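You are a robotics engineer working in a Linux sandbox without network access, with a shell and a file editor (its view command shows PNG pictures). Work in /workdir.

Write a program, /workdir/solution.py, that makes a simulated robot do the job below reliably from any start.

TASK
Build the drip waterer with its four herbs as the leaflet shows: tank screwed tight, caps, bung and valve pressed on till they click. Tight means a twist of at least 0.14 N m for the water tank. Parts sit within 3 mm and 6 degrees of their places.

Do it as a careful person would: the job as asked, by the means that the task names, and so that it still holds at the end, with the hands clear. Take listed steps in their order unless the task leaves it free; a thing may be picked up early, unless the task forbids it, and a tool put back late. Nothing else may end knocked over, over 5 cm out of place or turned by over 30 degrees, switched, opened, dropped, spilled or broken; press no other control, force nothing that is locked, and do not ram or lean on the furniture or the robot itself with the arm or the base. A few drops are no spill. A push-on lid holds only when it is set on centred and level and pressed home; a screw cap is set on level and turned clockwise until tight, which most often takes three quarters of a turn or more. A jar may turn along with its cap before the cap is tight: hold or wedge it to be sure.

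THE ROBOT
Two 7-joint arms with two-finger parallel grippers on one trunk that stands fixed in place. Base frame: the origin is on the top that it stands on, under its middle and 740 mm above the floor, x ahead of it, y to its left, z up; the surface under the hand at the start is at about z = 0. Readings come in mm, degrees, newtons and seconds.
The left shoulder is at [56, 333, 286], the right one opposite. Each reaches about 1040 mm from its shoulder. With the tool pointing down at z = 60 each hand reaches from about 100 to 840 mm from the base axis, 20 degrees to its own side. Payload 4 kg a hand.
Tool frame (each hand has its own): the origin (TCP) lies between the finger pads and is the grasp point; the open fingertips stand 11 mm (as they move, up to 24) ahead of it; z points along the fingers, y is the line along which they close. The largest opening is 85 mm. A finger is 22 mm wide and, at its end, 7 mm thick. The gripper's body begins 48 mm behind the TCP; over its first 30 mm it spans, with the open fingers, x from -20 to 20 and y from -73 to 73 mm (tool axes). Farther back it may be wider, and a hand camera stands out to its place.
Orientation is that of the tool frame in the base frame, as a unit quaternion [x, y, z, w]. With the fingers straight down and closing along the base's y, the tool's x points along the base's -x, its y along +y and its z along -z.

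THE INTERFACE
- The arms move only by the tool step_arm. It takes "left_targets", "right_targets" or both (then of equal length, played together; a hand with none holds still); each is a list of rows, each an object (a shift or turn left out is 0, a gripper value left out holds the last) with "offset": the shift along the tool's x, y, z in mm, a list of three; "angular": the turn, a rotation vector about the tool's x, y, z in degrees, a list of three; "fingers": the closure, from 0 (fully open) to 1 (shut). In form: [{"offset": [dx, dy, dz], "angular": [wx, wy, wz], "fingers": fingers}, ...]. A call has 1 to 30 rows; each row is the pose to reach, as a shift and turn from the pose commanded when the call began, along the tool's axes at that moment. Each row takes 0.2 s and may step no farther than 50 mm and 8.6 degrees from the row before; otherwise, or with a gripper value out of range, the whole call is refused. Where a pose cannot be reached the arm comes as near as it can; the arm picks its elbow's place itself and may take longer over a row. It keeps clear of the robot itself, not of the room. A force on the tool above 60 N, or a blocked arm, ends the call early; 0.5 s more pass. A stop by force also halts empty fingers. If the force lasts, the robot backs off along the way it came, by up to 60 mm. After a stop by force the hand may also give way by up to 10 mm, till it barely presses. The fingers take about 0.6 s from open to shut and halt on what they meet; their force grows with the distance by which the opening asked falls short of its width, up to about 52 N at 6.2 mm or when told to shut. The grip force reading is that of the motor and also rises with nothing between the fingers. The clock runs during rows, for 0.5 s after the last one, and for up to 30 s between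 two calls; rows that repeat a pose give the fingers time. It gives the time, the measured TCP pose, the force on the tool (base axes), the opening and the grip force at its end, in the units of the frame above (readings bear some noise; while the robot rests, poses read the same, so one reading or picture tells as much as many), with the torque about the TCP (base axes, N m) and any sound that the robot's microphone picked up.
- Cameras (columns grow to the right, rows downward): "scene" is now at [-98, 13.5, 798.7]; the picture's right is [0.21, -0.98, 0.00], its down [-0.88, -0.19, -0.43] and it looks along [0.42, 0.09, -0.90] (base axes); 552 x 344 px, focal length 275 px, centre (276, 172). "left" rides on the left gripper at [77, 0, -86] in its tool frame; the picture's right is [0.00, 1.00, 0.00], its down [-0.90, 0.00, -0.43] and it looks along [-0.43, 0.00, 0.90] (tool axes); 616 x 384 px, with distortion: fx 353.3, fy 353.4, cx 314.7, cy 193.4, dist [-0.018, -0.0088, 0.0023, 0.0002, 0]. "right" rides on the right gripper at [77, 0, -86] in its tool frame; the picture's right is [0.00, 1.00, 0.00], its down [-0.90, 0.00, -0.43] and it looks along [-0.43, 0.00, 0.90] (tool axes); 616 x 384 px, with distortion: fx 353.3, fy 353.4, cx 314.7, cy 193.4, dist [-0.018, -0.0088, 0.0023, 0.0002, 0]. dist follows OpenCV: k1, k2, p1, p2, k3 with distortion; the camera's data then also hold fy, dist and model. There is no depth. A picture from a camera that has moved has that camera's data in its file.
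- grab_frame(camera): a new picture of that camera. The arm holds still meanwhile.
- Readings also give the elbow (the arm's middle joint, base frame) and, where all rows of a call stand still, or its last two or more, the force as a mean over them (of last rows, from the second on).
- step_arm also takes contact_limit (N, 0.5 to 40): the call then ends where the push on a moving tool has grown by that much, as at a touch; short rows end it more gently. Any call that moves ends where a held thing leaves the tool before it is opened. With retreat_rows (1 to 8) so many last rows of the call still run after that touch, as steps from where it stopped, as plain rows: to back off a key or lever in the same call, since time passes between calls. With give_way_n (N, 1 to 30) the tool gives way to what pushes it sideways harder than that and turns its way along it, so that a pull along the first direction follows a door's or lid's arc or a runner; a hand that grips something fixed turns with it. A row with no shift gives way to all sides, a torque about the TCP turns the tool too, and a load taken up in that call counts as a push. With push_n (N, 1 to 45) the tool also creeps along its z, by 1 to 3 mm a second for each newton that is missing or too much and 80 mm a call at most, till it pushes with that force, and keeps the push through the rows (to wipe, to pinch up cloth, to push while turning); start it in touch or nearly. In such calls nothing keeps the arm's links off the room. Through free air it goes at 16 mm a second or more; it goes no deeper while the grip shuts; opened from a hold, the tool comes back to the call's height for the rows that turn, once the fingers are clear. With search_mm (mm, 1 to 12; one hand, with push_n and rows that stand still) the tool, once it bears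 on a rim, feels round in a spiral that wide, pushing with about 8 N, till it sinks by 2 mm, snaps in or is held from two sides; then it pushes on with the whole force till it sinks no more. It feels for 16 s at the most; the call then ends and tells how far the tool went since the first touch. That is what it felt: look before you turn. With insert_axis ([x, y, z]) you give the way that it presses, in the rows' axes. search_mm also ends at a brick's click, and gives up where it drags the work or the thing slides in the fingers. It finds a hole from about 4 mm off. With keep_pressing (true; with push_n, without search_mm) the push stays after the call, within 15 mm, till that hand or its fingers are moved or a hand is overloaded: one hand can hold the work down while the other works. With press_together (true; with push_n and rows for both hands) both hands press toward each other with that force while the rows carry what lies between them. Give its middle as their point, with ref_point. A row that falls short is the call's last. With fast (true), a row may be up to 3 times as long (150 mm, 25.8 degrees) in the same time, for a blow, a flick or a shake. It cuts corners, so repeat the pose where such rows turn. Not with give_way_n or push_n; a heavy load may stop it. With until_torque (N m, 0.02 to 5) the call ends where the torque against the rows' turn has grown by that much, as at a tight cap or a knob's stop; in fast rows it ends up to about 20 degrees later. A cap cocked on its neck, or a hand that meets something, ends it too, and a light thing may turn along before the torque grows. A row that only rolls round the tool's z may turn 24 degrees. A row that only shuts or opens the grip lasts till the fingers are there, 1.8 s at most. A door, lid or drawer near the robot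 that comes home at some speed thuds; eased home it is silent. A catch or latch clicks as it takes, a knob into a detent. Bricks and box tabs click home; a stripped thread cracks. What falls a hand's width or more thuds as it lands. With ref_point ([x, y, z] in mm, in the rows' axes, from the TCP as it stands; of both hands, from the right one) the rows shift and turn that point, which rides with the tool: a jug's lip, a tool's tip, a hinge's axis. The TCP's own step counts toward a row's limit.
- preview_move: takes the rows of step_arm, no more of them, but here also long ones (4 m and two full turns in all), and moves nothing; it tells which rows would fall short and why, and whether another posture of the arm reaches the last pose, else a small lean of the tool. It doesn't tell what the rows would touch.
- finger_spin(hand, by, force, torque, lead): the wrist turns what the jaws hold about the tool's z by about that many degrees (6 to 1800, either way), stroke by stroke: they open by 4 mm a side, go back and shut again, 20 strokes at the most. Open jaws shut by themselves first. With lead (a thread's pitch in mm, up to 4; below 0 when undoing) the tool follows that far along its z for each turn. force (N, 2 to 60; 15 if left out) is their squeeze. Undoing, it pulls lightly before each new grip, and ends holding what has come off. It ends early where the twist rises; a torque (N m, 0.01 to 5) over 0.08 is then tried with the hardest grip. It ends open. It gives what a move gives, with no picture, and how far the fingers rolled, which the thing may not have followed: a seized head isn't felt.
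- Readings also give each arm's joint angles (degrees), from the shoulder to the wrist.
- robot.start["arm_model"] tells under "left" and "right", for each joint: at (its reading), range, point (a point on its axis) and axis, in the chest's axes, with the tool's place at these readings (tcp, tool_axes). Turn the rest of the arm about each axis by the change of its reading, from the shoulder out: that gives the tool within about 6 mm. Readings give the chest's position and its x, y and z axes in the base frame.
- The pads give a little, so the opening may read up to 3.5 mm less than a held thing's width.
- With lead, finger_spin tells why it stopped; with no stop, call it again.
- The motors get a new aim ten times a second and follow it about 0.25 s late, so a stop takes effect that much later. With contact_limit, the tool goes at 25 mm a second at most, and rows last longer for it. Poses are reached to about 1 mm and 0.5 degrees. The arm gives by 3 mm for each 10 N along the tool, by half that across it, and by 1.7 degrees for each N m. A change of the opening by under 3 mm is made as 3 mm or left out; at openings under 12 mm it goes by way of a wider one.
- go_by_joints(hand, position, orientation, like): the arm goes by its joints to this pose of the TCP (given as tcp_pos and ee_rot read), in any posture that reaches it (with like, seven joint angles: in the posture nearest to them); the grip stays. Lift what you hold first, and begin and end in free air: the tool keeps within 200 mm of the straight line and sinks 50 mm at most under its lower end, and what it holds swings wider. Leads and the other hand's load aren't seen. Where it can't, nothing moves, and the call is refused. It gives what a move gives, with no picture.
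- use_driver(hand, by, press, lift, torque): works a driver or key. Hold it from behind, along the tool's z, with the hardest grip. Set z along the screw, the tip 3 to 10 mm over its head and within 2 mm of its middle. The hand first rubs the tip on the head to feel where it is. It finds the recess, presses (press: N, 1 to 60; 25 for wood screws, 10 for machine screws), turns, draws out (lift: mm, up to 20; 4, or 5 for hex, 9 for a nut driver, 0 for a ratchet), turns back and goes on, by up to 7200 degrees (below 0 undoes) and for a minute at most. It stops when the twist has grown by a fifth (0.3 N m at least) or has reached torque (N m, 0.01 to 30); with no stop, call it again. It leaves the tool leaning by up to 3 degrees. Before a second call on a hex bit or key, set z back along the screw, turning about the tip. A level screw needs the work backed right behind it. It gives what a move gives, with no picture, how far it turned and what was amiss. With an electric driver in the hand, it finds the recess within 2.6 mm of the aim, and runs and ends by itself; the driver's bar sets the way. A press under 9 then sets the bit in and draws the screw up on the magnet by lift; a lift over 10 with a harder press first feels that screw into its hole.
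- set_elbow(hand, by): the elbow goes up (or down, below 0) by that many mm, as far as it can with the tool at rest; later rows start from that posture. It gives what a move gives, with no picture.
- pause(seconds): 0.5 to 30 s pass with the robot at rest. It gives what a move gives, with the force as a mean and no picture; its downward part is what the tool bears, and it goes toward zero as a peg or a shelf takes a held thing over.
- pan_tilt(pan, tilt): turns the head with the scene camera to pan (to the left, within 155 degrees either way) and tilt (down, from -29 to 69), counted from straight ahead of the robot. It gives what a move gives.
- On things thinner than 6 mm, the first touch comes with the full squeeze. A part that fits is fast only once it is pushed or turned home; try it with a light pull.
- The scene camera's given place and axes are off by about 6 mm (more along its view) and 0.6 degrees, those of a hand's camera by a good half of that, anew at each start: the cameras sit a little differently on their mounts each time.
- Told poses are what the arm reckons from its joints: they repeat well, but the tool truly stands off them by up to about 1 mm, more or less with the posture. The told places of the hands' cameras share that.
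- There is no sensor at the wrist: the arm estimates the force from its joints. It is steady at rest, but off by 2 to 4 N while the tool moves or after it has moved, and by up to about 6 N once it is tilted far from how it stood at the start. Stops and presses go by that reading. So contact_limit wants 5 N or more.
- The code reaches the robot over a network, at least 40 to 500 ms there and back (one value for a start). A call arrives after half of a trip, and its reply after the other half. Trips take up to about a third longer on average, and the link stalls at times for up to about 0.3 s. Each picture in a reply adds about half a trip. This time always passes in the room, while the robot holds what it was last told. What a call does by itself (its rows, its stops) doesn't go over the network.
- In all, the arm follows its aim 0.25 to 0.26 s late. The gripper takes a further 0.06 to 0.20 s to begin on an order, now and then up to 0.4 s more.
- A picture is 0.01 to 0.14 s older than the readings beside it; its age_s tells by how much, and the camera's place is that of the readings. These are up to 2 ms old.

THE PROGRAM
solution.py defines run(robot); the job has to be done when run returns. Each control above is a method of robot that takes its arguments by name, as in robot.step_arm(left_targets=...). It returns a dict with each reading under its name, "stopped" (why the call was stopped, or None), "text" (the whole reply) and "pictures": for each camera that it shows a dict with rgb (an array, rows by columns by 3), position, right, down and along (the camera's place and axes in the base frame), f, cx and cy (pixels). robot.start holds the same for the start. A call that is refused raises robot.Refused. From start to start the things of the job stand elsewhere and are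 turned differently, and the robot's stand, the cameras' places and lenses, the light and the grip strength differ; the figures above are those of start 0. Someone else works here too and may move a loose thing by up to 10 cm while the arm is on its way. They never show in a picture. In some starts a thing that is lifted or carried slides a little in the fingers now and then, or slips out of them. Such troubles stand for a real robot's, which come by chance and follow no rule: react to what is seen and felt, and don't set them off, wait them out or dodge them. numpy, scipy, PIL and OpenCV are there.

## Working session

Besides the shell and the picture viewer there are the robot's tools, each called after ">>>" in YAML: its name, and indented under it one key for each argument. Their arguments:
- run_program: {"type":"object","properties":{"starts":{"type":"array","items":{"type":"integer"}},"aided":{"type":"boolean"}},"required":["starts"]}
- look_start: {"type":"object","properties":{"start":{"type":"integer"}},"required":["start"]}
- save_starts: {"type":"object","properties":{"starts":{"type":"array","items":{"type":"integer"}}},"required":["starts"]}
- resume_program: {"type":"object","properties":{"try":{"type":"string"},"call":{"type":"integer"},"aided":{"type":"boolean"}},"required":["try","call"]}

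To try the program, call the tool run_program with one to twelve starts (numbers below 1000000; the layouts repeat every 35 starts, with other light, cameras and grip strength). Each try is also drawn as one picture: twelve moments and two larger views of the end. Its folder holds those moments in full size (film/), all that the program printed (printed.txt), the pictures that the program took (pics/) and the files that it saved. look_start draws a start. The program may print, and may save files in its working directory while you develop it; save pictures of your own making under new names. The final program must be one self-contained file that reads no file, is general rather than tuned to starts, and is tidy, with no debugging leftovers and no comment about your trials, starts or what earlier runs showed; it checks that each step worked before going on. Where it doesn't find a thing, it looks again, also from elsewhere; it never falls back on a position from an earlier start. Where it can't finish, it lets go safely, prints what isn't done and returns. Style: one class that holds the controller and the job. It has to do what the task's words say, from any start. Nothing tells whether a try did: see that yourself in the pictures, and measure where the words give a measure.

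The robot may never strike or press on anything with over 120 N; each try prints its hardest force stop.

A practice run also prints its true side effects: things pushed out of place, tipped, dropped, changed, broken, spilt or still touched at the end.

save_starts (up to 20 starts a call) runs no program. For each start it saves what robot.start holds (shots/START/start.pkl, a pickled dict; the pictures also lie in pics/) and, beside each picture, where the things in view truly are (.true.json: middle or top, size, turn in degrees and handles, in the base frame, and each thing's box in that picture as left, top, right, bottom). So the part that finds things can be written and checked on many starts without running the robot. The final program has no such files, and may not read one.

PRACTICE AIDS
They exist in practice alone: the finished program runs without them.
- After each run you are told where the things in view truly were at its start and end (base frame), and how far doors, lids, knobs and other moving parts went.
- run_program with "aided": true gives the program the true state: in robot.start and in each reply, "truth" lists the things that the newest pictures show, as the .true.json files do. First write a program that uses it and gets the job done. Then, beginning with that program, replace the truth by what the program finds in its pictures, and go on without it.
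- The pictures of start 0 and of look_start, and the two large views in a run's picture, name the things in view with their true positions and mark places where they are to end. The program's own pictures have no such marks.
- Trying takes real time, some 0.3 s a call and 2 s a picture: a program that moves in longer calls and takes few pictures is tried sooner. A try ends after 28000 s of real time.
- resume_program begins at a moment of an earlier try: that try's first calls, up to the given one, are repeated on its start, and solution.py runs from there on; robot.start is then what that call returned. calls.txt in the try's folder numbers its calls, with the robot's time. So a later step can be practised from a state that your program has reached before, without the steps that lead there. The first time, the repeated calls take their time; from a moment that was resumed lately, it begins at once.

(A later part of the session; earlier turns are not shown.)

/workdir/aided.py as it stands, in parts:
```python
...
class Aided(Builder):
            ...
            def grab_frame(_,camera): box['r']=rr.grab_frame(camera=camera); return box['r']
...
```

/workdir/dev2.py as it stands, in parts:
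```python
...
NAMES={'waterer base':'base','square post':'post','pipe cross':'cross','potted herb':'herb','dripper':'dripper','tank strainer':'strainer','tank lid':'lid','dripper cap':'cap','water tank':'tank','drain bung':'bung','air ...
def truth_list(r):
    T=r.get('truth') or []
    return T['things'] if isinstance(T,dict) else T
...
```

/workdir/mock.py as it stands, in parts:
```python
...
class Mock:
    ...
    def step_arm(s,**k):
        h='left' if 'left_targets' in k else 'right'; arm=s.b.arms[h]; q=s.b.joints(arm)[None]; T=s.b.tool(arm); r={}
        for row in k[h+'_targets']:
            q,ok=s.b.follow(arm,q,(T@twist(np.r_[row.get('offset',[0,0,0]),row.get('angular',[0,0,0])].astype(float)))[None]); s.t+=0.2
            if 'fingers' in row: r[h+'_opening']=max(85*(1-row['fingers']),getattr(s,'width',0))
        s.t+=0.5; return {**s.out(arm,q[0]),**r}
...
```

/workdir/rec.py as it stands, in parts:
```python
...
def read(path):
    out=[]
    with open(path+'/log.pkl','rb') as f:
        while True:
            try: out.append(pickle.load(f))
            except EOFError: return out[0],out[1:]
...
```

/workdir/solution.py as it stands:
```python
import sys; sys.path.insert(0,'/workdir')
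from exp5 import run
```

```bash
cd /workdir; cat exp5.py rec.py st.py vt.py ed.py; ls runs; ls runs/018*; cat runs/018_*0*/log.txt | tail -60
```

```text
import dev2
from dev2 import *
def show(s,tag):
    s.picture(s.held.arm if s.held else s.arms[s.lasthand]); s.note(tag)
    print('       ',[(NAMES[t['name']],t['centre'],t['tilt']) for t in truth_list(s.truth) if t['name'] in NAMES and (t['centre'][2]>85 or t['name']=='waterer base')])
def push(s,force,**k):
    if force==15:
        show(s,'before')
        for f in (4,8): Builder.push(s,f); show(s,f'pushed {f}')
    r=Builder.push(s,force,**k); show(s,f'pushed {force}'); return {'text':r['text'].replace('snap','click')}
Dev.push=push; Dev.learn_grip=lambda s,v:None; Dev.measure_held=lambda s,v:None
def run(robot): dev2.run(robot,('018_start0',11),13)
"""records all calls and replies for offline replay"""
import pickle, time
class Rec:
    def __init__(s,robot,verbose=False):
        s._r=robot; s.start=robot.start; s.Refused=robot.Refused; s._f=open('log.pkl','wb'); pickle.dump(robot.start,s._f); s.n=0; s.verbose=verbose
    def __getattr__(s,name):
        def call(**k):
            s.n+=1
            try: r=getattr(s._r,name)(**k)
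            except s.Refused as e:
                pickle.dump((name,k,str(e)),s._f); s._f.flush(); print('   REFUSED',name,str(e)[:200]); raise
            pickle.dump((name,k,r),s._f); s._f.flush(); s.last=r
            std=('left joints','right joints','time_s','left_','right_','chest','head')
            if name!='grab_frame':
                for l in r['text'].split('\n'):
                    if l and not l.startswith(std): print(f'   [{s.n}]',l[:260])
            return r
        return call
def read(path):
    out=[]
    with open(path+'/log.pkl','rb') as f:
        while True:
            try: out.append(pickle.load(f))
            except EOFError: return out[0],out[1:]
class Replay:
    class Refused(Exception): pass
    class End(BaseException): pass
    def __init__(s,path): s.start,s.L=read(path); s.n=0
    def __getattr__(s,name):
        def call(**k):
            if s.n>=len(s.L) or s.L[s.n][0]!=name: raise s.End(f'{s.n} {name}')
            r=s.L[s.n][2]; s.n+=1
            if isinstance(r,str): raise s.Refused(r)
            return r
        return call
from vt import *
import dev2, time
from mock import Mock
def state(run,n):
    d,call=pickle.load(open(f'/workdir/runs/{run}/state{n}.pkl','rb')); b=Builder.__new__(Builder); vars(b).update(d); return b
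from main import *
import main, pickle, lib0
from mont import mont
np.set_printoptions(precision=2,suppress=True,linewidth=200)
def mkview(p,mount=np.eye(4),gain=None):
    cam=np.eye(4); cam[:3,:3]=Rotation.from_matrix(np.c_[p['right'],p['down'],p['along']]).as_matrix(); cam[:3,3]=p['position']
    rgb=cv2.GaussianBlur(p['rgb'].astype(np.float32),(0,0),0.6)
    return Record(camera=cam@mount,told=cam,rgb=rgb,logs=np.log(rgb+8),focal=np.array([p['f'],p.get('fy',p['f'])]),centre=np.array([p['cx'],p['cy']]),distortion=np.array(p.get('dist',np.zeros(5)),float))
def handsolids(v,w): 
    tool=v.told@inverse(CAMERA); return gather([(tool,f) for f in fingers(w)])
def draw(v,items,solids,crop=True,size=(600,440),pad=14):
    U=[];N=[]
    for kind,pose in items:
        P,n,c=outline(v,kind,pose,solids)
        if len(P): U.append(project(v,apply(pose,P))); N.append(n)
    if not U: U=[np.array([[0,0],[615,383.]])]; N=[np.zeros((2,2))]
    U=np.vstack(U); N=np.vstack(N); H,W=v.rgb.shape[:2]
    lo=np.clip(U.min(0)-pad,0,[W-16,H-14]).astype(int); hi=np.clip(U.max(0)+pad,lo+10,[W,H]).astype(int)
    if not crop: lo=np.array([0,0]); hi=np.array([W,H])
    sc=min(size[0]/(hi-lo)[0],size[1]/(hi-lo)[1])
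    im=cv2.resize(np.ascontiguousarray(v.rgb[lo[1]:hi[1],lo[0]:hi[0],::-1]),None,fx=sc,fy=sc,interpolation=cv2.INTER_CUBIC); im=(255*(im.clip(0,255)/255.)**0.65).astype('uint8')
    for u,n in zip(U,N):
        a=(u-lo+0.5)*sc-0.5; cv2.line(im,tuple(a.round().astype(int).tolist()),tuple((a+n*(3 if crop else 0)).round().astype(int).tolist()),(255,255,0),1)
    return im
import rec
def fits(d):
    st,L=rec.read(d); out=[]
    with open(d+'/fits.pkl','rb') as f:
        while True:
            try: r=pickle.load(f)
            except EOFError: return out
            r.view=mkview(L[r.n-1][2]['pictures'][r.hand]); r.view.camera=r.camera; r.run=d; out.append(r)
def label(im,t): cv2.putText(im,t,(3,14),0,0.45,(0,255,255),1); return im
def sub(path, old, new):
    path='/workdir/'+path; s=open(path).read(); assert s.count(old)==1,(path,old,s.count(old)); open(path,'w').write(s.replace(old,new))
def between(path, a, b, new):
    path='/workdir/'+path; s=open(path).read(); i=s.index(a); j=s.index(b,i) if b else len(s); open(path,'w').write(s[:i]+new+s[j:])
003_start1
004_start0
005_start0
006_start8
007_start2
008_start0
009_start2
010_start2
011_start2
012_start0
012_start19
012_start29
012_start3
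012_start32
012_start8
013_start2
014_start0
014_start19
014_start2
015_start1
015_start5
016_start11
016_start16
016_start17
016_start31
016_start4
016_start6
016_start7
016_start9
017_start0
017_start2
017_start5
018_start0
018_start2
018_start5
019_start0
runs/018_start0:
calls.txt
film
film.png
fits.pkl
log.pkl
log.txt
pics
printed.txt
solution.py
state0.pkl
state1.pkl
state10.pkl
state11.pkl
state12.pkl
state13.pkl
state14.pkl
state15.pkl
state2.pkl
state3.pkl
state4.pkl
state5.pkl
state6.pkl
state7.pkl
state8.pkl
state9.pkl

runs/018_start2:
calls.txt
film
film.png
fits.pkl
log.pkl
log.txt
pics
printed.txt
solution.py
state0.pkl
state1.pkl
state2.pkl
state3.pkl
state4.pkl
state5.pkl
state6.pkl
state7.pkl

runs/018_start5:
calls.txt
film
film.png
fits.pkl
log.pkl
log.txt
pics
printed.txt
solution.py
state0.pkl
state1.pkl
state2.pkl
state3.pkl
state4.pkl
state5.pkl
state6.pkl
state7.pkl
  [316] confirm cap sup 0.90 n 51 ch [-0.2 -0.3  0.   0.   0.   0. ] at [ 215.8 -213.7   10. ] err [-1.2 -1.7 -0. ] (-57.0, 0)
  [320] learn_grip cap sup 0.52 n 58 ch [-3.   0.2  0.   0.   0.   0. ] at [ 212.8 -213.5   10. ] err [-3.2 -1.5 -0. ] (-58.0, 0)
  [323] fit_held cap sup 0.80 n 56 ch [ 0.9 -0.4 -1.1 -0.  -0.  -0. ] at [304.  207.  217.5] err [-2.  -5.  -5.5] (68.0, 0)
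  [323] held cap slide [ 4.2 -0.1 -3.5  0.  -2.7  0. ] err [4.1 1.6 3.8] 0
  [323] locate cross sup 0.97 n 86 ch [ 1.4 -0.9  0.   0.   0.   0.1] at [243.3 161.3 169. ] err [ 0.3 -1.7  0. ] (172.0, 0)
   [325] stopped in row 6 (left hand): the force on the tool changed by as much as was asked; the commanded pose now lies on the row's line, as far along as the tool got
    left 10.8 | t 677.0 left [306.9, 210.2, 211.7] F [0.3, -0.6, 0.3] M [0.2, -0.05, -0.03] o 24.5
    pressed 15, left 4.2 | t 678.8 left [309.4, 209.9, 205.1] F [3.6, 2.7, 11.6] M [0.28, -0.18, 0.15] o 24.5
    pressed 30, left -5.9 | t 680.7 left [311.8, 210.0, 194.9] F [4.4, 6.4, 23.4] M [0.36, -0.52, 0.11] o 24.5
    pressed 45, left -17.9 | t 682.6 left [313.2, 209.9, 182.9] F [7.3, 7.7, 36.5] M [0.17, -0.32, 0.11] o 24.5
   [329] heard: thud
  [331] install cap sup 0.11 n 63 ch [ 4.4 -2.7  3.7  0.3 -0.1  0. ] at [313.8 207.3 192.5] err [ 22.8  69.3 166.5] (-127.0, 180)
== 12 cap call 331 t 687.0 cpu 73
  [335] confirm cap sup 0.94 n 51 ch [-0.1  0.6  0.   0.   0.   0. ] at [ 532.3 -194.5   10. ] err [  90.3 -222.5    0. ] (162.0, 0)
  [339] learn_grip cap sup 0.55 n 60 ch [ 0.1 -1.8  0.   0.   0.   0. ] at [ 532.4 -196.1   10. ] err [  90.4 -224.1   -0. ] (162.0, 0)
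  [343] fit_held cap sup 0.62 n 60 ch [-1.1  0.4  1.   0.1 -0.2  0.1] at [293.1  93.5 225.7] err [  2.1 -44.5 199.7] (-127.0, 180)
  [343] held cap slide [-2.9 -0.2  4.   0.  -1.7  0. ] err [ -1.6 -39.9 193.6] 180
  [343] locate cross sup 0.89 n 83 ch [-1.2  0.4  0.   0.   0.  -0.2] at [242.2 161.7 169. ] err [-0.8 -1.3  0. ] (171.0, 0)
    left -2.2 | t 720.4 left [293.9, 95.2, 206.2] F [-0.4, -0.5, -0.8] M [-0.1, 0.08, 0.08] o 24.8
    pressed 15, left -14.9 | t 722.2 left [296.0, 92.8, 193.6] F [1.2, -4.5, 8.4] M [0.08, -0.01, 0.11] o 24.8
    pressed 30, left -24.5 | t 724.1 left [299.8, 88.8, 184.0] F [4.7, -5.9, 26.2] M [0.04, 0.18, -0.01] o 24.5
   [348] heard: snap
    pressed 45, left -34.5 | t 726.0 left [301.8, 86.8, 174.0] F [7.0, -6.5, 38.9] M [0.24, -0.11, 0.03] o 24.8
   [349] left hand out of reach, approached as far as the arm can: row 1 (row 1: the arm can't take that pose from this posture; short by 0.0 mm and 4.0 degrees)
  [351] install cap sup 1.00 n 58 ch [ 0.1  1.8 -2.4  0.4 -0.4  0. ] at [290.7  97.3 186.4] err [ -0.3 -40.7 160.4] (-127.0, 180)
== 13 cap call 351 t 730.2 cpu 77
  [355] confirm cap sup 1.00 n 51 ch [0.2 0.2 0.  0.  0.  0. ] at [413.7 217.2  10. ] err [-0.3 -1.8  0. ] (-141.0, 0)
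  [359] learn_grip cap sup 0.48 n 44 ch [-0.3 -1.3  0.   0.   0.   0. ] at [413.3 215.7  10. ] err [ 0.3 -1.3  0. ] (-141.0, 0)
  [363] fit_held cap sup 0.45 n 65 ch [-1.1  1.5 -0.5 -0.1  0.   0. ] at [171.1 108.5 231.3] err [-5.9 -4.5  7.3] (120.0, 0)
  [363] held cap slide [-8.4 -1.1  9.4  0.   0.2 -0. ] err [ 3.5  7.2 -9.3] 0
  [363] locate cross sup 0.81 n 124 ch [0.3 0.8 0.  0.  0.  1.5] at [242.4 162.5 169. ] err [-0.6 -0.5  0. ] (173.0, 0)
    left -0.1 | t 757.9 left [174.1, 103.7, 214.1] F [-0.9, -1.2, 2.0] M [0.02, 0.17, 0.17] o 24.8
    pressed 15, left -6.1 | t 759.7 left [173.4, 101.9, 208.1] F [-4.2, -4.1, 11.5] M [0.02, 0.21, 0.15] o 24.8
    pressed 30, left -15.8 | t 761.6 left [172.5, 99.1, 198.5] F [-11.1, -7.0, 24.1] M [0.19, 0.18, 0.22] o 24.8
    pressed 45, left -27.8 | t 763.4 left [170.3, 97.3, 186.5] F [-18.9, -9.0, 36.3] M [0.3, 0.45, 0.36] o 24.8
   [369] heard: thud
  [371] install cap sup 0.06 n 47 ch [-0.2  0.1  0.2 -0.  -0.3  0. ] at [177.3 112.4 189. ] err None None
== 14 cap call 371 t 767.6 cpu 80
  [375] confirm cap sup 0.96 n 51 ch [-0.  -0.7  0.   0.   0.   0. ] at [441.   27.4  10. ] err None None
  [379] learn_grip cap sup 0.52 n 58 ch [-2.6  0.1  0.   0.   0.   0. ] at [439.   27.6  10. ] err None None
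  [383] fit_held cap sup 0.76 n 59 ch [-0.  -0.3  0.2 -0.  -0.1  0. ] at [192.  229.8 221.4] err None None
  [383] held cap slide [-0.  0. -0. -0. -0. -0.] err None None
  [383] locate cross sup 0.91 n 191 ch [-1.5 -1.3  0.   0.   0.  -0.5] at [240.9 161.2 169. ] err None None
    left -0.4 | t 793.2 left [194.7, 226.7, 204.4] F [-1.2, -0.3, -1.4] M [-0.05, 0.04, 0.07] o 24.5
    pressed 15, left -9.9 | t 795.0 left [192.5, 228.4, 194.9] F [-5.1, 5.9, 12.1] M [0.08, 0.02, 0.07] o 24.5
   [387] heard: snap
    pressed 30, left -16.7 | t 796.9 left [191.7, 230.2, 188.1] F [-9.3, 11.3, 27.5] M [0.18, -0.17, 0.09] o 24.5
    pressed 45, left -26.8 | t 798.8 left [191.9, 232.7, 178.0] F [-9.6, 14.9, 33.2] M [0.77, -0.29, 0.17] o 24.5
   [389] left hand out of reach, approached as far as the arm can: row 1 (row 1: the arm can't take that pose from this posture; short by 0.0 mm and 3.0 degrees)
  [391] install cap sup 1.00 n 45 ch [-0.4  1.9 -3.   0.   0.   0. ] at [190.9 228.5 185.8] err None None
== 15 tank call 391 t 802.8 cpu 82
the tank is out of reach
== 15 tank call 391 t 802.8 cpu 85
the tank is out of reach
== 15 tank call 391 t 802.8 cpu 88
the tank is out of reach
== 15 tank call 391 t 802.8 cpu 90
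the tank is out of reach
== 15 tank call 391 t 802.8 cpu 93
the tank is out of reach
```

View /workdir/start0/pics/000_scene.png

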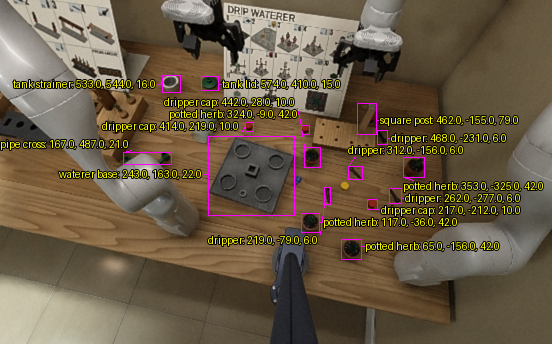

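```bash
cd /workdir; cat runs/019_start0/log.txt | cut -c1-330; ls tmp/*.png | tail -40; ls pics | head
```

```text
== 11 cap call 312 t 646.7 cpu 0
  [316] confirm cap sup 0.90 n 51 ch [-0.1  0.2  0.   0.   0.   0. ] at [ 215.9 -213.2   10. ] err [-1.1 -1.2  0. ] (-57.0, 0)
  [323] locate cross sup 0.83 n 65 ch [ 1.2 -1.4  0.   0.   0.   0.1] at [243.1 160.7 169. ] err [ 0.1 -2.3  0. ] (172.0, 0)
    left -0.3 | t 689.1 left [310.0, 209.7, 204.6] F [1.3, 1.1, 1.9] M [-0.12, 0.09, -0.03] o 24.5
    before | t 689.1 left [310.0, 209.7, 204.6] F [1.3, 1.1, 1.9] M [-0.12, 0.09, -0.03] o 24.5
        [('base', [243.0, 163.0, 22.0], 0), ('post', [243.0, 162.0, 91.0], 0), ('cross', [244.0, 163.0, 170.0], 4), ('dripper', [310.0, 210.0, 163.0], 2), ('dripper', [177.0, 115.0, 175.0], 4), ('dripper', [291.0, 96.0, 168.0], 4), ('dripper', [196.0, 229.0, 169.0], 4), ('cap', [309.0, 209.0, 188.0], 0)]
    pushed 4 | t 691.2 left [310.3, 209.7, 203.3] F [2.0, 2.0, 3.1] M [-0.11, 0.0, -0.06] o 24.5
        [('base', [243.0, 163.0, 22.0], 0), ('post', [243.0, 162.0, 91.0], 1), ('cross', [244.0, 162.0, 170.0], 5), ('dripper', [310.0, 210.0, 162.0], 2), ('dripper', [177.0, 115.0, 176.0], 5), ('dripper', [292.0, 96.0, 168.0], 5), ('dripper', [196.0, 229.0, 169.0], 5), ('cap', [309.0, 209.0, 187.0], 0)]
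    pushed 8 | t 693.3 left [311.4, 209.9, 200.5] F [3.4, 3.2, 6.0] M [0.04, 0.02, -0.01] o 24.5
        [('base', [243.0, 163.0, 22.0], 0), ('post', [243.0, 162.0, 91.0], 0), ('cross', [244.0, 163.0, 170.0], 7), ('dripper', [311.0, 210.0, 159.0], 4), ('dripper', [178.0, 116.0, 179.0], 7), ('dripper', [292.0, 96.0, 168.0], 7), ('dripper', [197.0, 230.0, 169.0], 7), ('cap', [311.0, 209.0, 184.0], 0)]
    pushed 15 | t 695.3 left [313.7, 209.9, 195.2] F [5.9, 5.2, 12.7] M [0.15, 0.0, -0.04] o 24.5
        [('base', [243.0, 163.0, 22.0], 0), ('post', [243.0, 162.0, 91.0], 1), ('cross', [245.0, 162.0, 170.0], 9), ('dripper', [311.0, 209.0, 157.0], 9), ('dripper', [179.0, 115.0, 182.0], 9), ('dripper', [292.0, 95.0, 167.0], 9), ('dripper', [197.0, 229.0, 171.0], 9), ('cap', [313.0, 209.0, 179.0], 0)]
    pressed 15, left -9.7 | t 695.3 left [313.7, 209.9, 195.2] F [5.9, 5.2, 12.7] M [0.15, 0.0, -0.04] o 24.5
    pushed 30 | t 697.4 left [317.4, 211.2, 188.7] F [8.8, 9.6, 25.6] M [-0.04, 0.18, 0.07] o 24.5
        [('base', [243.0, 163.0, 22.0], 0), ('post', [244.0, 162.0, 91.0], 1), ('cross', [248.0, 164.0, 170.0], 12), ('dripper', [313.0, 210.0, 152.0], 12), ('dripper', [182.0, 118.0, 187.0], 12), ('dripper', [294.0, 97.0, 167.0], 12), ('dripper', [201.0, 231.0, 171.0], 12), ('cap', [317.0, 211.0, 173.0], 9)]
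    pressed 30, left -16.2 | t 697.4 left [317.4, 211.2, 188.7] F [8.8, 9.6, 25.6] M [-0.04, 0.18, 0.07] o 24.5
    pushed 45 | t 699.5 left [320.0, 212.9, 180.9] F [12.9, 17.0, 40.6] M [0.39, 0.31, 0.02] o 24.5
        [('base', [243.0, 163.0, 22.0], 0), ('post', [245.0, 163.0, 91.0], 2), ('cross', [251.0, 165.0, 171.0], 16), ('dripper', [315.0, 211.0, 147.0], 16), ('dripper', [187.0, 120.0, 192.0], 16), ('dripper', [298.0, 98.0, 168.0], 16), ('dripper', [204.0, 232.0, 171.0], 16), ('cap', [320.0, 213.0, 167.0], 15)]
    pressed 45, left -24.0 | t 699.5 left [320.0, 212.9, 180.9] F [12.9, 17.0, 40.6] M [0.39, 0.31, 0.02] o 24.5
  [339] install cap sup 1.00 n 52 ch [-1.4  0.1 -2.6  0.1  0.3  0. ] at [307.7 209.5 186.2] err [-0.3 -3.5 -2.8] (52.0, 0)
== 12 cap call 339 t 704.3 cpu 5
  [344] confirm cap sup 0.90 n 51 ch [-0.1  0.5  0.   0.   0.   0. ] at [ 532.  -194.7   10. ] err [  90.  -222.7   -0. ] (162.0, 0)
  [352] locate cross sup 0.81 n 63 ch [-0.9  1.3  0.   0.   0.   0.6] at [242.1 162.  169. ] err [-0.9 -1.   0. ] (172.0, 0)
    left -1.1 | t 738.4 left [291.8, 96.7, 204.9] F [0.8, -0.2, 0.0] M [-0.06, 0.18, 0.05] o 24.8
    before | t 738.4 left [291.8, 96.7, 204.9] F [0.8, -0.2, 0.0] M [-0.06, 0.18, 0.05] o 24.8
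        [('base', [243.0, 163.0, 22.0], 0), ('post', [243.0, 163.0, 91.0], 0), ('cross', [243.0, 163.0, 169.0], 2), ('dripper', [310.0, 211.0, 167.0], 2), ('dripper', [177.0, 114.0, 170.0], 2), ('dripper', [292.0, 96.0, 166.0], 2), ('dripper', [195.0, 229.0, 171.0], 2), ('cap', [310.0, 211.0, 188.0], 2)]
    pushed 4 | t 740.5 left [292.1, 95.8, 201.2] F [1.6, -0.9, 3.2] M [-0.11, 0.0, 0.1] o 24.8
        [('base', [243.0, 163.0, 22.0], 0), ('post', [243.0, 163.0, 91.0], 0), ('cross', [243.0, 162.0, 170.0], 5), ('dripper', [309.0, 211.0, 169.0], 5), ('dripper', [178.0, 113.0, 168.0], 5), ('dripper', [292.0, 97.0, 162.0], 4), ('dripper', [194.0, 227.0, 175.0], 5), ('cap', [310.0, 210.0, 190.0], 5)]
    pushed 8 | t 742.6 left [292.9, 94.4, 197.7] F [2.3, -2.9, 6.1] M [-0.14, 0.1, 0.06] o 24.8
        [('base', [243.0, 163.0, 22.0], 0), ('post', [243.0, 163.0, 91.0], 1), ('cross', [244.0, 161.0, 170.0], 7), ('dripper', [309.0, 210.0, 169.0], 7), ('dripper', [178.0, 111.0, 168.0], 7), ('dripper', [292.0, 96.0, 159.0], 7), ('dripper', [195.0, 225.0, 179.0], 7), ('cap', [311.0, 208.0, 190.0], 7)]
    pushed 15 | t 744.6 left [295.5, 92.1, 193.8] F [2.4, -5.7, 12.5] M [0.01, 0.03, 0.09] o 24.8
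        [('base', [243.0, 163.0, 22.0], 0), ('post', [243.0, 162.0, 91.0], 1), ('cross', [246.0, 158.0, 170.0], 10), ('dripper', [310.0, 208.0, 169.0], 10), ('dripper', [181.0, 108.0, 169.0], 10), ('dripper', [294.0, 94.0, 154.0], 10), ('dripper', [196.0, 222.0, 184.0], 10), ('cap', [313.0, 205.0, 190.0], 10)]
    pressed 15, left -12.2 | t 744.6 left [295.5, 92.1, 193.8] F [2.4, -5.7, 12.5] M [0.01, 0.03, 0.09] o 24.8
   [362] heard: snap
    pushed 30 | t 746.7 left [298.5, 89.1, 185.4] F [6.6, -8.5, 25.1] M [-0.05, 0.19, 0.04] o 24.5
        [('base', [243.0, 163.0, 22.0], 0), ('post', [244.0, 160.0, 91.0], 3), ('cross', [248.0, 155.0, 170.0], 14), ('dripper', [313.0, 205.0, 169.0], 14), ('dripper', [183.0, 105.0, 169.0], 14), ('dripper', [296.0, 92.0, 149.0], 14), ('dripper', [200.0, 218.0, 189.0], 14), ('cap', [316.0, 201.0, 190.0], 14)]
    pressed 30, left -20.6 | t 746.7 left [298.5, 89.1, 185.4] F [6.6, -8.5, 25.1] M [-0.05, 0.19, 0.04] o 24.5
  [366] install cap sup 1.00 n 52 ch [-3.9 -2.1 -1.6  0.6 -0.2  0. ] at [287.7  94.4 187.2] err [ -22.3 -114.6   -1.8] (50.0, 0)
tmp/a.png
tmp/b.png
tmp/l12.png
tmp/l33.png
tmp/l7.png
```

```bash
cd /workdir; cat > t23.py <<'E'
import rec,glob
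st,L=rec.read('runs/019_start0')
for i,(n,k,r) in enumerate(L):
    if isinstance(r,dict) and (r.get('heard') or 'snap' in r['text']): print(i+313,n,r.get('heard'),r['text'][:300])
n,k,r=L[26]; print(n,r.keys(),r['text'])
n,k,r=L[22]; print(n,k,r.keys(),r['text'])
for d in sorted(glob.glob('runs/0*')):
    try: st,L=rec.read(d)
    except Exception as e: continue
    for i,(n,k,r) in enumerate(L):
        if isinstance(r,dict) and r.get('heard'): print(d,i,n,r['heard'],{a:b for a,b in k.items() if 'targets' not in a})
E
python3 t23.py; cat runs/019_start0/printed.txt; tail -5 runs/019_start0/calls.txt
```

```text
362 step_arm snap time_s: 746.7
left_tcp_pos: [298.5, 89.1, 185.4]
left_ee_rot: [0.895, -0.445, 0.015, 0.004]
left_wrist_force: [6.6, -8.5, 25.1]
left_mean force: [5.23, -7.37, 22.01]
left_moment: [-0.05, 0.19, 0.04]
left_opening: 24.5
left_grip_force: 50.3
left_joint angles: [44.7, 12.2, -0.6, 117.9, 0.3, 48.1, 7.4]
grab_frame dict_keys(['stopped', 'text', 'taken', 'truth', 'pictures']) taken
step_arm {'left_targets': [{}, {}, {}, {}, {}, {}], 'push_n': 45, 'insert_axis': [np.float64(-0.010118970871476878), np.float64(-0.007584230637373227), np.float64(0.9999200397402493)]} dict_keys(['stopped', 'text', 'time_s', 'left_tcp_pos', 'left_ee_rot', 'left_wrist_force', 'left_mean force', 'left_moment', 'left_opening', 'left_grip_force', 'left_joint angles', 'left_elbow', 'right_tcp_pos', 'right_ee_rot', 'right_wrist_force', 'right_mean force', 'right_moment', 'right_opening', 'right_grip_force', 'right_joint angles', 'right_elbow', "left joints allow a turn about the tool's z of", 'chest position', 'chest axes', 'head pan, tilt', 'truth', 'pictures']) time_s: 699.5
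left_tcp_pos: [320.0, 212.9, 180.9]
left_ee_rot: [0.948, 0.317, 0.01, -0.004]
left_wrist_force: [12.9, 17.0, 40.6]
left_mean force: [11.57, 14.89, 37.57]
left_moment: [0.39, 0.31, 0.02]
left_opening: 24.5
left_grip_force: 51.5
left_joint angles: [21.5, 7.2, -3.9, 125.6, 2.1, 46.8, -63.8]
left_elbow: [110.1, 316.0, 703.1]
right_tcp_pos: [357.1, -288.5, 516.0]
right_ee_rot: [0.964, 0.065, 0.257, -0.019]
right_wrist_force: [1.1, -0.2, -0.6]
right_mean force: [1.03, -0.19, -0.65]
right_moment: [0.18, 0.27, 0.0]
right_opening: 29.2
right_grip_force: 0.0
right_joint angles: [-22.2, -21.9, -13.3, 91.0, -13.3, 81.4, 14.9]
right_elbow: [-89.0, -275.0, 676.0]
left joints allow a turn about the tool's z of: [330.0, -120.0]
chest position: [-0.2, -0.2, 285.8]
chest axes: [[1.0, 0.0, 0.0004], [0.0, 1.0, 0.0002], [-0.0004, -0.0002, 1.0]]
head pan, tilt: [12.3, 62.0]
runs/013_start2 163 step_arm thud, thud {}
runs/018_start0 111 step_arm snap {'push_n': 45, 'insert_axis': [np.float64(-0.03316639109694753), np.float64(-0.0074798924127804315), np.float64(0.9994218537289935)]}
runs/018_start0 328 step_arm thud {}
runs/018_start0 347 step_arm snap {'push_n': 45, 'insert_axis': [np.float64(-0.053011508235030494), np.float64(0.006066232373513452), np.float64(0.9985754757750851)]}
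runs/018_start0 368 step_arm thud {}
runs/018_start0 386 step_arm snap {'push_n': 30, 'insert_axis': [np.float64(0.003857033685027587), np.float64(-0.005013343576078388), np.float64(0.999979994638563)]}
runs/018_start2 95 step_arm snap {'push_n': 30, 'insert_axis': [np.float64(-0.28157659868133705), np.float64(0.00050971506927628), np.float64(0.9595386179125868)]}
runs/018_start5 95 step_arm snap {'push_n': 30, 'insert_axis': [np.float64(0.5006146349068654), np.float64(-0.0008934692792481186), np.float64(0.8656697921434665)]}
runs/019_start0 49 step_arm snap {'push_n': 30, 'insert_axis': [np.float64(-0.02236028816019645), np.float64(0.004409718163663083), np.float64(0.9997402522150993)]}
ok 12  t 751.3 cpu 8
362 746.7 s step_arm
363 746.9 s grab_frame
364 749.5 s step_arm
365 751.3 s step_arm
366 751.6 s grab_frame
```

View /workdir/runs/019_start0/film.png

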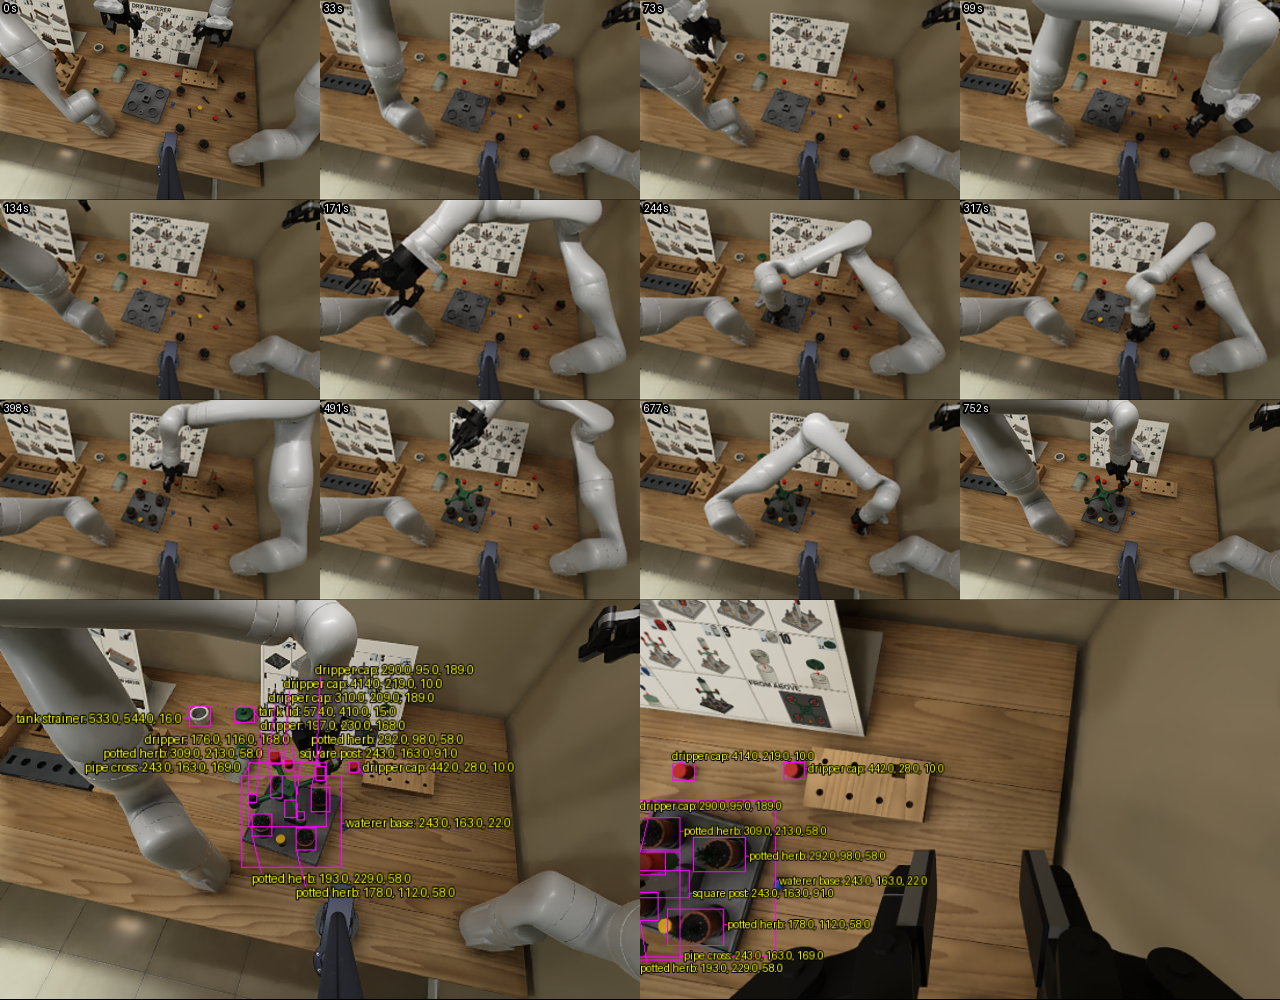

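```bash
cd /workdir; grep -n "" runs/019_start0/calls.txt | sed -n '322,340p'; cat > exp6.py <<'E'
import numpy as np
N={'waterer base':'base','square post':'post','pipe cross':'cross','dripper':'dr','dripper cap':'cap'}
def show(robot,r,tag,h='left'):
    g=robot.grab_frame(camera=h); T=g['truth']; T=T['things'] if isinstance(T,dict) else T
    print(tag,r[h+'_tcp_pos'],r[h+'_wrist_force'],r[h+'_opening'],r.get('heard'),g.get('heard'),[(N[t['name']],t['centre'],t['tilt']) for t in T if t['name'] in('pipe cross','dripper cap') and t['centre'][2]>85])
def run(robot):
    for k in range(6):
        r=robot.step_arm(left_targets=[{'offset':[0,0,-4]},{'offset':[0,0,-8]}]); show(robot,r,k)
E
echo "import sys; sys.path.insert(0,'/workdir')
from exp6 import run" > solution.py
```

```text
322:322 685.6 s go_by_joints
323:323 685.7 s grab_frame
324:324 687.0 s step_arm
325:325 689.1 s step_arm
326:326 689.3 s grab_frame
327:327 691.2 s step_arm
328:328 691.3 s grab_frame
329:329 693.3 s step_arm
330:330 693.4 s grab_frame
331:331 695.3 s step_arm
332:332 695.5 s grab_frame
333:333 697.4 s step_arm
334:334 697.5 s grab_frame
335:335 699.5 s step_arm
336:336 699.6 s grab_frame
337:337 702.4 s step_arm
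338:338 704.3 s step_arm
339:339 704.4 s grab_frame
340:340 708.0 s go_by_joints
```

>>> resume_program:
  try: "019_start0"
  call: 336
  aided: true

```text
start 0: the program ran to its end; ended at 707 s after 12 calls; force stops 0; side effects: drip cap0 is still touched; picture: runs/020_start0/film.png
truly, at the start (base frame, mm): waterer base middle [243.0, 163.0, 22.0], turned -98.0 degrees; square post middle [462.0, -155.0, 79.0], turned -90.0 degrees; pipe cross middle [167.0, 487.0, 21.0], turned 109.0 degrees; potted herb middle [117.0, -36.0, 42.0], turned -41.0 degrees; dripper middle [312.0, -156.0, 6.0], turned 143.0 degrees; potted herb middle [65.0, -156.0, 42.0], turned -113.0 degrees; dripper middle [468.0, -231.0, 6.0], turned 121.0 degrees; potted herb middle [324.0, -9.0, 42.0], turned -53.0 degrees; dripper middle [219.0, -79.0, 6.0], turned 105.0 degrees; potted herb middle [353.0, -325.0, 42.0], turned -171.0 degrees; dripper middle [262.0, -277.0, 6.0], turned -58.0 degrees; tank strainer middle [533.0, 544.0, 16.0], turned 127.0 degrees; tank lid middle [574.0, 410.0, 15.0], turned 69.0 degrees; dripper cap middle [217.0, -212.0, 10.0], turned -57.0 degrees; dripper cap middle [442.0, 28.0, 10.0], turned 162.0 degrees; dripper cap middle [414.0, 219.0, 10.0], turned -141.0 degrees
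truly, at the end (base frame, mm): waterer base middle [243.0, 163.0, 22.0], turned -98.0 degrees; square post middle [242.0, 161.0, 101.0], turned -9.0 degrees; pipe cross middle [242.0, 160.0, 182.0], turned 171.0 degrees; potted herb middle [292.0, 98.0, 58.0], turned -94.0 degrees; potted herb middle [193.0, 229.0, 58.0], turned 177.0 degrees; dripper middle [177.0, 112.0, 187.0], turned 83.0 degrees; potted herb middle [309.0, 213.0, 58.0], turned -31.0 degrees; dripper middle [291.0, 94.0, 181.0], turned 109.0 degrees; potted herb middle [178.0, 112.0, 58.0], turned -44.0 degrees; dripper middle [194.0, 227.0, 182.0], turned -65.0 degrees; tank strainer middle [533.0, 544.0, 16.0], turned 127.0 degrees; tank lid middle [574.0, 410.0, 15.0], turned 69.0 degrees; dripper cap middle [310.0, 210.0, 196.0], turned 52.0 degrees; dripper cap middle [442.0, 28.0, 10.0], turned 162.0 degrees; dripper cap middle [414.0, 219.0, 10.0], turned -141.0 degrees; dripper cap middle [532.0, -192.0, 10.0], turned -6.0 degrees
0 [318.1, 212.5, 182.8] [11.9, 14.1, 26.5] 24.5 None None [('cross', [250.0, 164.0, 171.0], 15), ('cap', [319.0, 213.0, 169.0], 15)]
1 [315.2, 212.0, 186.1] [10.3, 10.7, 16.6] 24.5 None None [('cross', [247.0, 163.0, 171.0], 13), ('cap', [316.0, 213.0, 173.0], 13)]
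2 [312.8, 211.1, 189.7] [6.2, 7.2, 7.3] 24.5 None None [('cross', [245.0, 162.0, 172.0], 11), ('cap', [313.0, 212.0, 176.0], 11)]
3 [310.3, 210.4, 193.7] [2.4, 2.3, -0.9] 24.5 None None [('cross', [243.0, 161.0, 172.0], 8), ('cap', [311.0, 211.0, 180.0], 9)]
4 [309.3, 209.8, 200.7] [0.9, 1.1, -4.2] 24.5 None None [('cross', [242.0, 161.0, 175.0], 5), ('cap', [310.0, 210.0, 187.0], 6)]
5 [309.4, 209.2, 210.0] [0.1, -0.4, -3.1] 24.5 None None [('cross', [242.0, 160.0, 182.0], 4), ('cap', [310.0, 210.0, 196.0], 5)]
```

```bash
cd /workdir; cat > t24.py <<'E'
import rec,glob,numpy as np,sys
from dev2 import truth_list,NAMES
st,L=rec.read(sys.argv[1]); last={}
for i,(n,k,r) in enumerate(L):
    if not isinstance(r,dict): continue
    T=truth_list(r)
    for t in T:
        if t['name']=='waterer base':
            c=(tuple(t['centre']),t['yaw'])
            if 'b' not in last or np.abs(np.subtract(c[0],last['b'][0])).max()>2: print(i+1,n,c,'prev seen at',last.get('i'))
            last['b']=c; last['i']=i+1
a,b=int(sys.argv[2]),int(sys.argv[3])
for i,(n,k,r) in enumerate(L[a:b],a):
    print(i+1,n,*( [r['time_s'],r['left_tcp_pos'],r['left_opening'],r['right_tcp_pos'],r['right_opening'],r.get('heard')] if isinstance(r,dict) and 'time_s' in r else []))
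E
python3 t24.py runs/013_start2 0 0; cat mock.py
```

```text
1 pan_tilt ((309.0, 50.0, 22.0), -90.0) prev seen at None
"""kinematic stand-in for offline planner tests"""
from main import *
import lib0, json, time
def post_of(s):
    T=json.load(open(f'/workdir/shots/{s%35}/pics/000_scene.true.json'))['things']
    return np.array([t for t in T if 'post' in t['name']][0]['centre'])*[1,1,0]
class Mock:
    class Refused(Exception): pass
    def __init__(s,start): s.start=lib0.load(start); s.t=0; s.n=0; s.pics=0
    def bind(s,b): s.b=b
    def out(s,arm,q):
        T=s.b.forward(arm,q[None])[0][0]; h=arm.hand; s.n+=1
        return {h+'_joint angles':list(q),h+'_tcp_pos':list(T[:3,3]),h+'_ee_rot':list(Rotation.from_matrix(T[:3,:3]).as_quat()),'stopped':None,'text':''}
    def pan_tilt(s,**k): return {}
    def go_by_joints(s,hand,like,**k):
        arm=s.b.arms[hand]; s.t+=0.5+np.abs(np.array(like)-s.b.joints(arm)).max()/20; return s.out(arm,np.array(like))
    def step_arm(s,**k):
        h='left' if 'left_targets' in k else 'right'; arm=s.b.arms[h]; q=s.b.joints(arm)[None]; T=s.b.tool(arm); r={}
        for row in k[h+'_targets']:
            q,ok=s.b.follow(arm,q,(T@twist(np.r_[row.get('offset',[0,0,0]),row.get('angular',[0,0,0])].astype(float)))[None]); s.t+=0.2
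            if 'fingers' in row: r[h+'_opening']=max(85*(1-row['fingers']),getattr(s,'width',0))
        s.t+=0.5; return {**s.out(arm,q[0]),**r}
    def grab_frame(s,camera):
        p=dict(s.start['pictures'][camera]); s.pics+=1
        if camera!='scene':
            C=s.b.tool(s.b.arms[camera])@CAMERA; p.update(position=C[:3,3],right=C[:3,0],down=C[:3,1],along=C[:3,2])
        return {'pictures':{camera:p}}
```

```bash
cd /workdir; python3 t24.py runs/013_start2 140 200 | cut -c1-170; cat runs/013_start2/printed.txt | tail -40 | cut -c1-200
```

```text
1 pan_tilt ((309.0, 50.0, 22.0), -90.0) prev seen at None
141 step_arm 304.6 [248.0, -262.0, 123.7] 14.7 [259.8, -444.8, 515.4] 65.3 None
142 go_by_joints 310.8 [267.9, 2.6, 360.2] 14.4 [259.8, -444.7, 515.4] 65.3 None
143 go_by_joints 312.4 [267.6, 2.7, 250.3] 14.4 [259.7, -444.8, 515.4] 65.3 None
144 grab_frame
145 step_arm 314.5 [268.7, 4.9, 241.2] 14.4 [259.8, -444.8, 515.4] 65.3 None
146 step_arm 317.0 [269.0, 3.9, 211.5] 14.4 [259.8, -444.8, 515.4] 65.3 None
147 step_arm 318.5 [269.1, 3.8, 211.5] 29.4 [259.8, -444.8, 515.4] 65.3 None
148 step_arm 320.7 [269.0, 4.3, 278.7] 29.4 [259.8, -444.8, 515.4] 65.3 None
149 grab_frame
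150 go_by_joints 325.3 [280.1, -32.2, 233.4] 29.4 [259.8, -444.8, 515.4] 65.3 None
151 go_by_joints 328.6 [337.6, -175.2, 303.7] 29.4 [259.8, -444.8, 515.4] 65.3 None
152 go_by_joints 330.6 [337.7, -175.1, 123.7] 29.4 [259.7, -444.8, 515.4] 65.3 None
153 step_arm 332.6 [337.9, -175.0, 123.5] 85.1 [259.8, -444.8, 515.4] 65.3 None
154 grab_frame
155 step_arm 335.0 [339.2, -175.1, 104.4] 29.4 [259.8, -444.8, 515.4] 65.3 None
156 step_arm 339.0 [339.3, -174.6, 28.6] 29.4 [259.8, -444.8, 515.4] 65.3 None
157 step_arm 340.7 [339.2, -175.0, 28.6] 14.4 [259.8, -444.8, 515.4] 65.3 None
158 step_arm 343.0 [339.4, -175.5, 124.5] 14.4 [259.8, -444.8, 515.4] 65.3 None
159 go_by_joints 349.6 [260.2, 125.5, 510.7] 14.4 [259.8, -444.7, 515.4] 65.3 None
160 go_by_joints 352.0 [260.3, 125.8, 250.2] 14.4 [259.7, -444.8, 515.5] 65.3 None
161 grab_frame
162 step_arm 354.0 [260.8, 127.7, 241.1] 14.4 [259.8, -444.7, 515.4] 65.3 None
163 step_arm 356.4 [258.9, 127.7, 205.2] 14.4 [259.8, -444.8, 515.4] 65.3 None
164 step_arm 358.1 [259.1, 127.8, 205.4] 29.4 [259.8, -444.8, 515.4] 65.3 thud, thud
165 step_arm 360.2 [259.5, 127.7, 272.3] 29.4 [259.8, -444.8, 515.4] 65.3 None
166 grab_frame
167 go_by_joints 365.8 [319.3, 480.1, 515.8] 29.4 [259.8, -444.8, 515.4] 65.3 None
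168 go_by_joints 367.9 [319.5, 479.8, 515.7] 29.4 [262.0, -362.5, 584.8] 64.6 None
169 go_by_joints 371.9 [319.5, 479.9, 515.6] 29.4 [588.5, -389.3, 559.1] 65.3 None
170 go_by_joints 375.9 [319.5, 479.9, 515.6] 29.4 [608.6, -252.6, 173.0] 64.6 None
171 go_by_joints 380.2 [319.5, 479.9, 515.6] 29.4 [529.8, -286.4, 123.7] 64.6 None
172 grab_frame
173 step_arm 382.2 [319.5, 479.9, 515.6] 29.4 [531.1, -285.9, 103.8] 30.1 None
174 step_arm 386.1 [319.5, 479.9, 515.6] 29.4 [530.4, -285.1, 29.4] 30.1 None
175 step_arm 387.8 [319.5, 479.9, 515.6] 29.4 [530.5, -285.0, 29.7] 14.4 None
176 step_arm 390.2 [319.5, 479.9, 515.6] 29.4 [530.6, -285.6, 124.1] 14.4 None
177 go_by_joints 392.6 [319.5, 479.9, 515.6] 29.4 [530.4, -285.7, 304.0] 14.4 None
178 go_by_joints 399.7 [319.6, 479.9, 515.6] 29.4 [376.4, 89.2, 510.1] 14.4 None
179 go_by_joints 402.3 [319.5, 479.9, 515.6] 29.4 [377.0, 88.3, 249.7] 14.4 None
180 grab_frame
181 step_arm 404.1 [319.6, 479.8, 515.7] 29.4 [376.1, 89.4, 240.8] 14.4 None
182 step_arm 406.5 [319.5, 479.9, 515.6] 29.4 [375.7, 90.0, 204.2] 14.4 None
183 step_arm 408.1 [319.5, 479.9, 515.6] 29.4 [375.8, 89.9, 204.5] 29.4 None
184 step_arm 410.2 [319.5, 479.9, 515.6] 29.4 [375.5, 89.5, 272.2] 29.4 None
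185 grab_frame
186 go_by_joints 418.7 [319.5, 479.8, 515.7] 29.4 [291.9, -196.6, 170.9] 29.4 None
187 go_by_joints 420.4 [319.5, 479.9, 515.6] 29.4 [291.5, -196.1, 121.0] 29.4 None
188 step_arm 422.3 [319.5, 479.9, 515.6] 29.4 [291.6, -196.3, 120.7] 85.1 None
189 grab_frame
190 step_arm 424.8 [319.5, 479.9, 515.6] 29.4 [293.1, -195.5, 101.2] 39.7 None
191 step_arm 428.7 [319.5, 479.9, 515.6] 29.4 [292.1, -195.8, 26.0] 39.7 None
192 step_arm 430.9 [319.5, 479.9, 515.6] 29.4 [292.1, -195.7, 26.3] 25.0 None
193 step_arm 433.3 [319.6, 479.9, 515.6] 29.4 [292.3, -197.0, 121.1] 25.0 None
194 go_by_joints 436.2 [319.5, 479.9, 515.6] 29.4 [248.7, -7.8, 284.6] 25.0 None
195 go_by_joints 437.7 [319.5, 479.9, 515.6] 29.4 [248.8, -8.3, 233.8] 25.0 None
196 grab_frame
197 step_arm 439.8 [319.5, 479.9, 515.6] 29.4 [247.5, -8.0, 226.5] 25.0 None
198 step_arm 441.5 [319.5, 479.9, 515.6] 29.4 [247.4, -7.7, 205.0] 25.0 None
199 step_arm 444.1 [319.5, 479.9, 515.6] 29.4 [246.9, -8.0, 172.4] 25.0 None
200 step_arm 446.6 [319.5, 479.9, 515.6] 29.4 [247.2, -8.2, 124.4] 25.0 None
[221] done sup 0.09 n 54 ch [ 2.7 -2.2 -2.2 -0.5  0.5  0. ] cap est [250.  108.1 187.6] tilt 0.0 true ([247.0, 112.0, 93.0], -75.0, 47)
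== 13 cap call 221
[226] pre sup 0.91 n 55 cap est [ 324.5 -348.5   10. ] tilt 0.0 true ([323.0, -349.0, 10.0], 6.0, 0)
[233] held sup 0.96 n 49 ch [-2.6  0.3  3.4  0.   0.4 -0. ] cap est [369.1 107.2 215.5] tilt 0.2 true ([367.0, 108.0, 218.0], 120.0, 0)
    parent sup 0.07 n 276 ch [-1.2  0.8 -0.   0.   0.   0.6] cross est [307.6  49.8 167.8] tilt 0.0 true ([269.0, 91.0, 79.0], 153.0, 127)
    left [ 0.  -0.  -1.9]
    t 520.9 [367.1, 106.8, 206.5] F [0.7, 0.9, 1.3] M [-0.22, 0.1, 0.15] o 25.0 50.6 
    left [ -0.    0.  -40.4]
    t 523.4 [366.8, 106.9, 168.0] F [1.1, 0.5, -0.1] M [-0.18, 0.37, 0.0] o 25.0 50.2 
    left [ -0.3   0.3 -88.7]
    t 525.9 [366.6, 107.2, 119.7] F [0.8, -0.8, 0.7] M [-0.07, 0.19, 0.09] o 25.0 50.3 
[240] done sup 0.05 n 96 ch [-0.1 -3.   1.6 -0.3 -0.1  0. ] cap est [366.  107.4 187.6] tilt 0.0 true ([365.0, 108.0, 92.0], 111.0, 41)
== 14 cap call 240
[245] pre sup 0.81 n 43 cap est [ 158.4 -239.4   10. ] tilt 0.0 true ([158.0, -239.0, 10.0], -15.0, 0)
[252] held sup 0.98 n 43 ch [-1.1  0.2  1.6  0.1  0.6  0. ] cap est [365.8  -8.  214.7] tilt 0.8 true ([365.0, -8.0, 217.0], -120.0, 0)
    parent sup 0.14 n 254 ch [0.6 0.3 0.1 0.  0.  0.2] cross est [307.6  49.8 167.8] tilt 0.0 true ([269.0, 91.0, 79.0], 153.0, 127)
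    left [-0.3 -0.  -1.8]
    t 558.8 [366.1, -11.0, 206.5] F [0.8, -0.9, 2.7] M [-0.04, 0.06, -0.04] o 25.0 41.0 
    left [ -0.2   0.2 -35.5]
    t 561.3 [366.3, -10.9, 172.8] F [-1.1, -0.8, -0.2] M [0.1, -0.23, -0.2] o 25.0 41.1 
    left [ -0.5  -0.9 -83.9]
    t 563.8 [365.9, -11.9, 124.4] F [-0.2, -2.5, 1.1] M [0.3, -0.13, -0.22] o 25.0 41.8 
[259] done sup 0.03 n 65 ch [ 1.5 -1.2  0.   0.  -0.1  0. ] cap est [365.3  -8.6 187.6] tilt 0.0 true ([365.0, -9.0, 92.0], -120.0, 41)
== 15 tank call 259
spot [ 284. -147.    0.] None
Traceback (most recent call last):
  File "/workdir/exp2.py", line 50, in run
    try: b.install(st)
         ~~~~~~~~~^^^^
  File "/workdir/exp2.py", line 17, in install
    while not s.pick(a,th,g,False): print('again')
              ~~~~~~^^^^^^^^^^^^^^
  File "/workdir/main.py", line 952, in pick
    form = SHAPES[thing.kind]
                  ^^^^^^^^^^
AttributeError: 'NoneType' object has no attribute 'kind'
```

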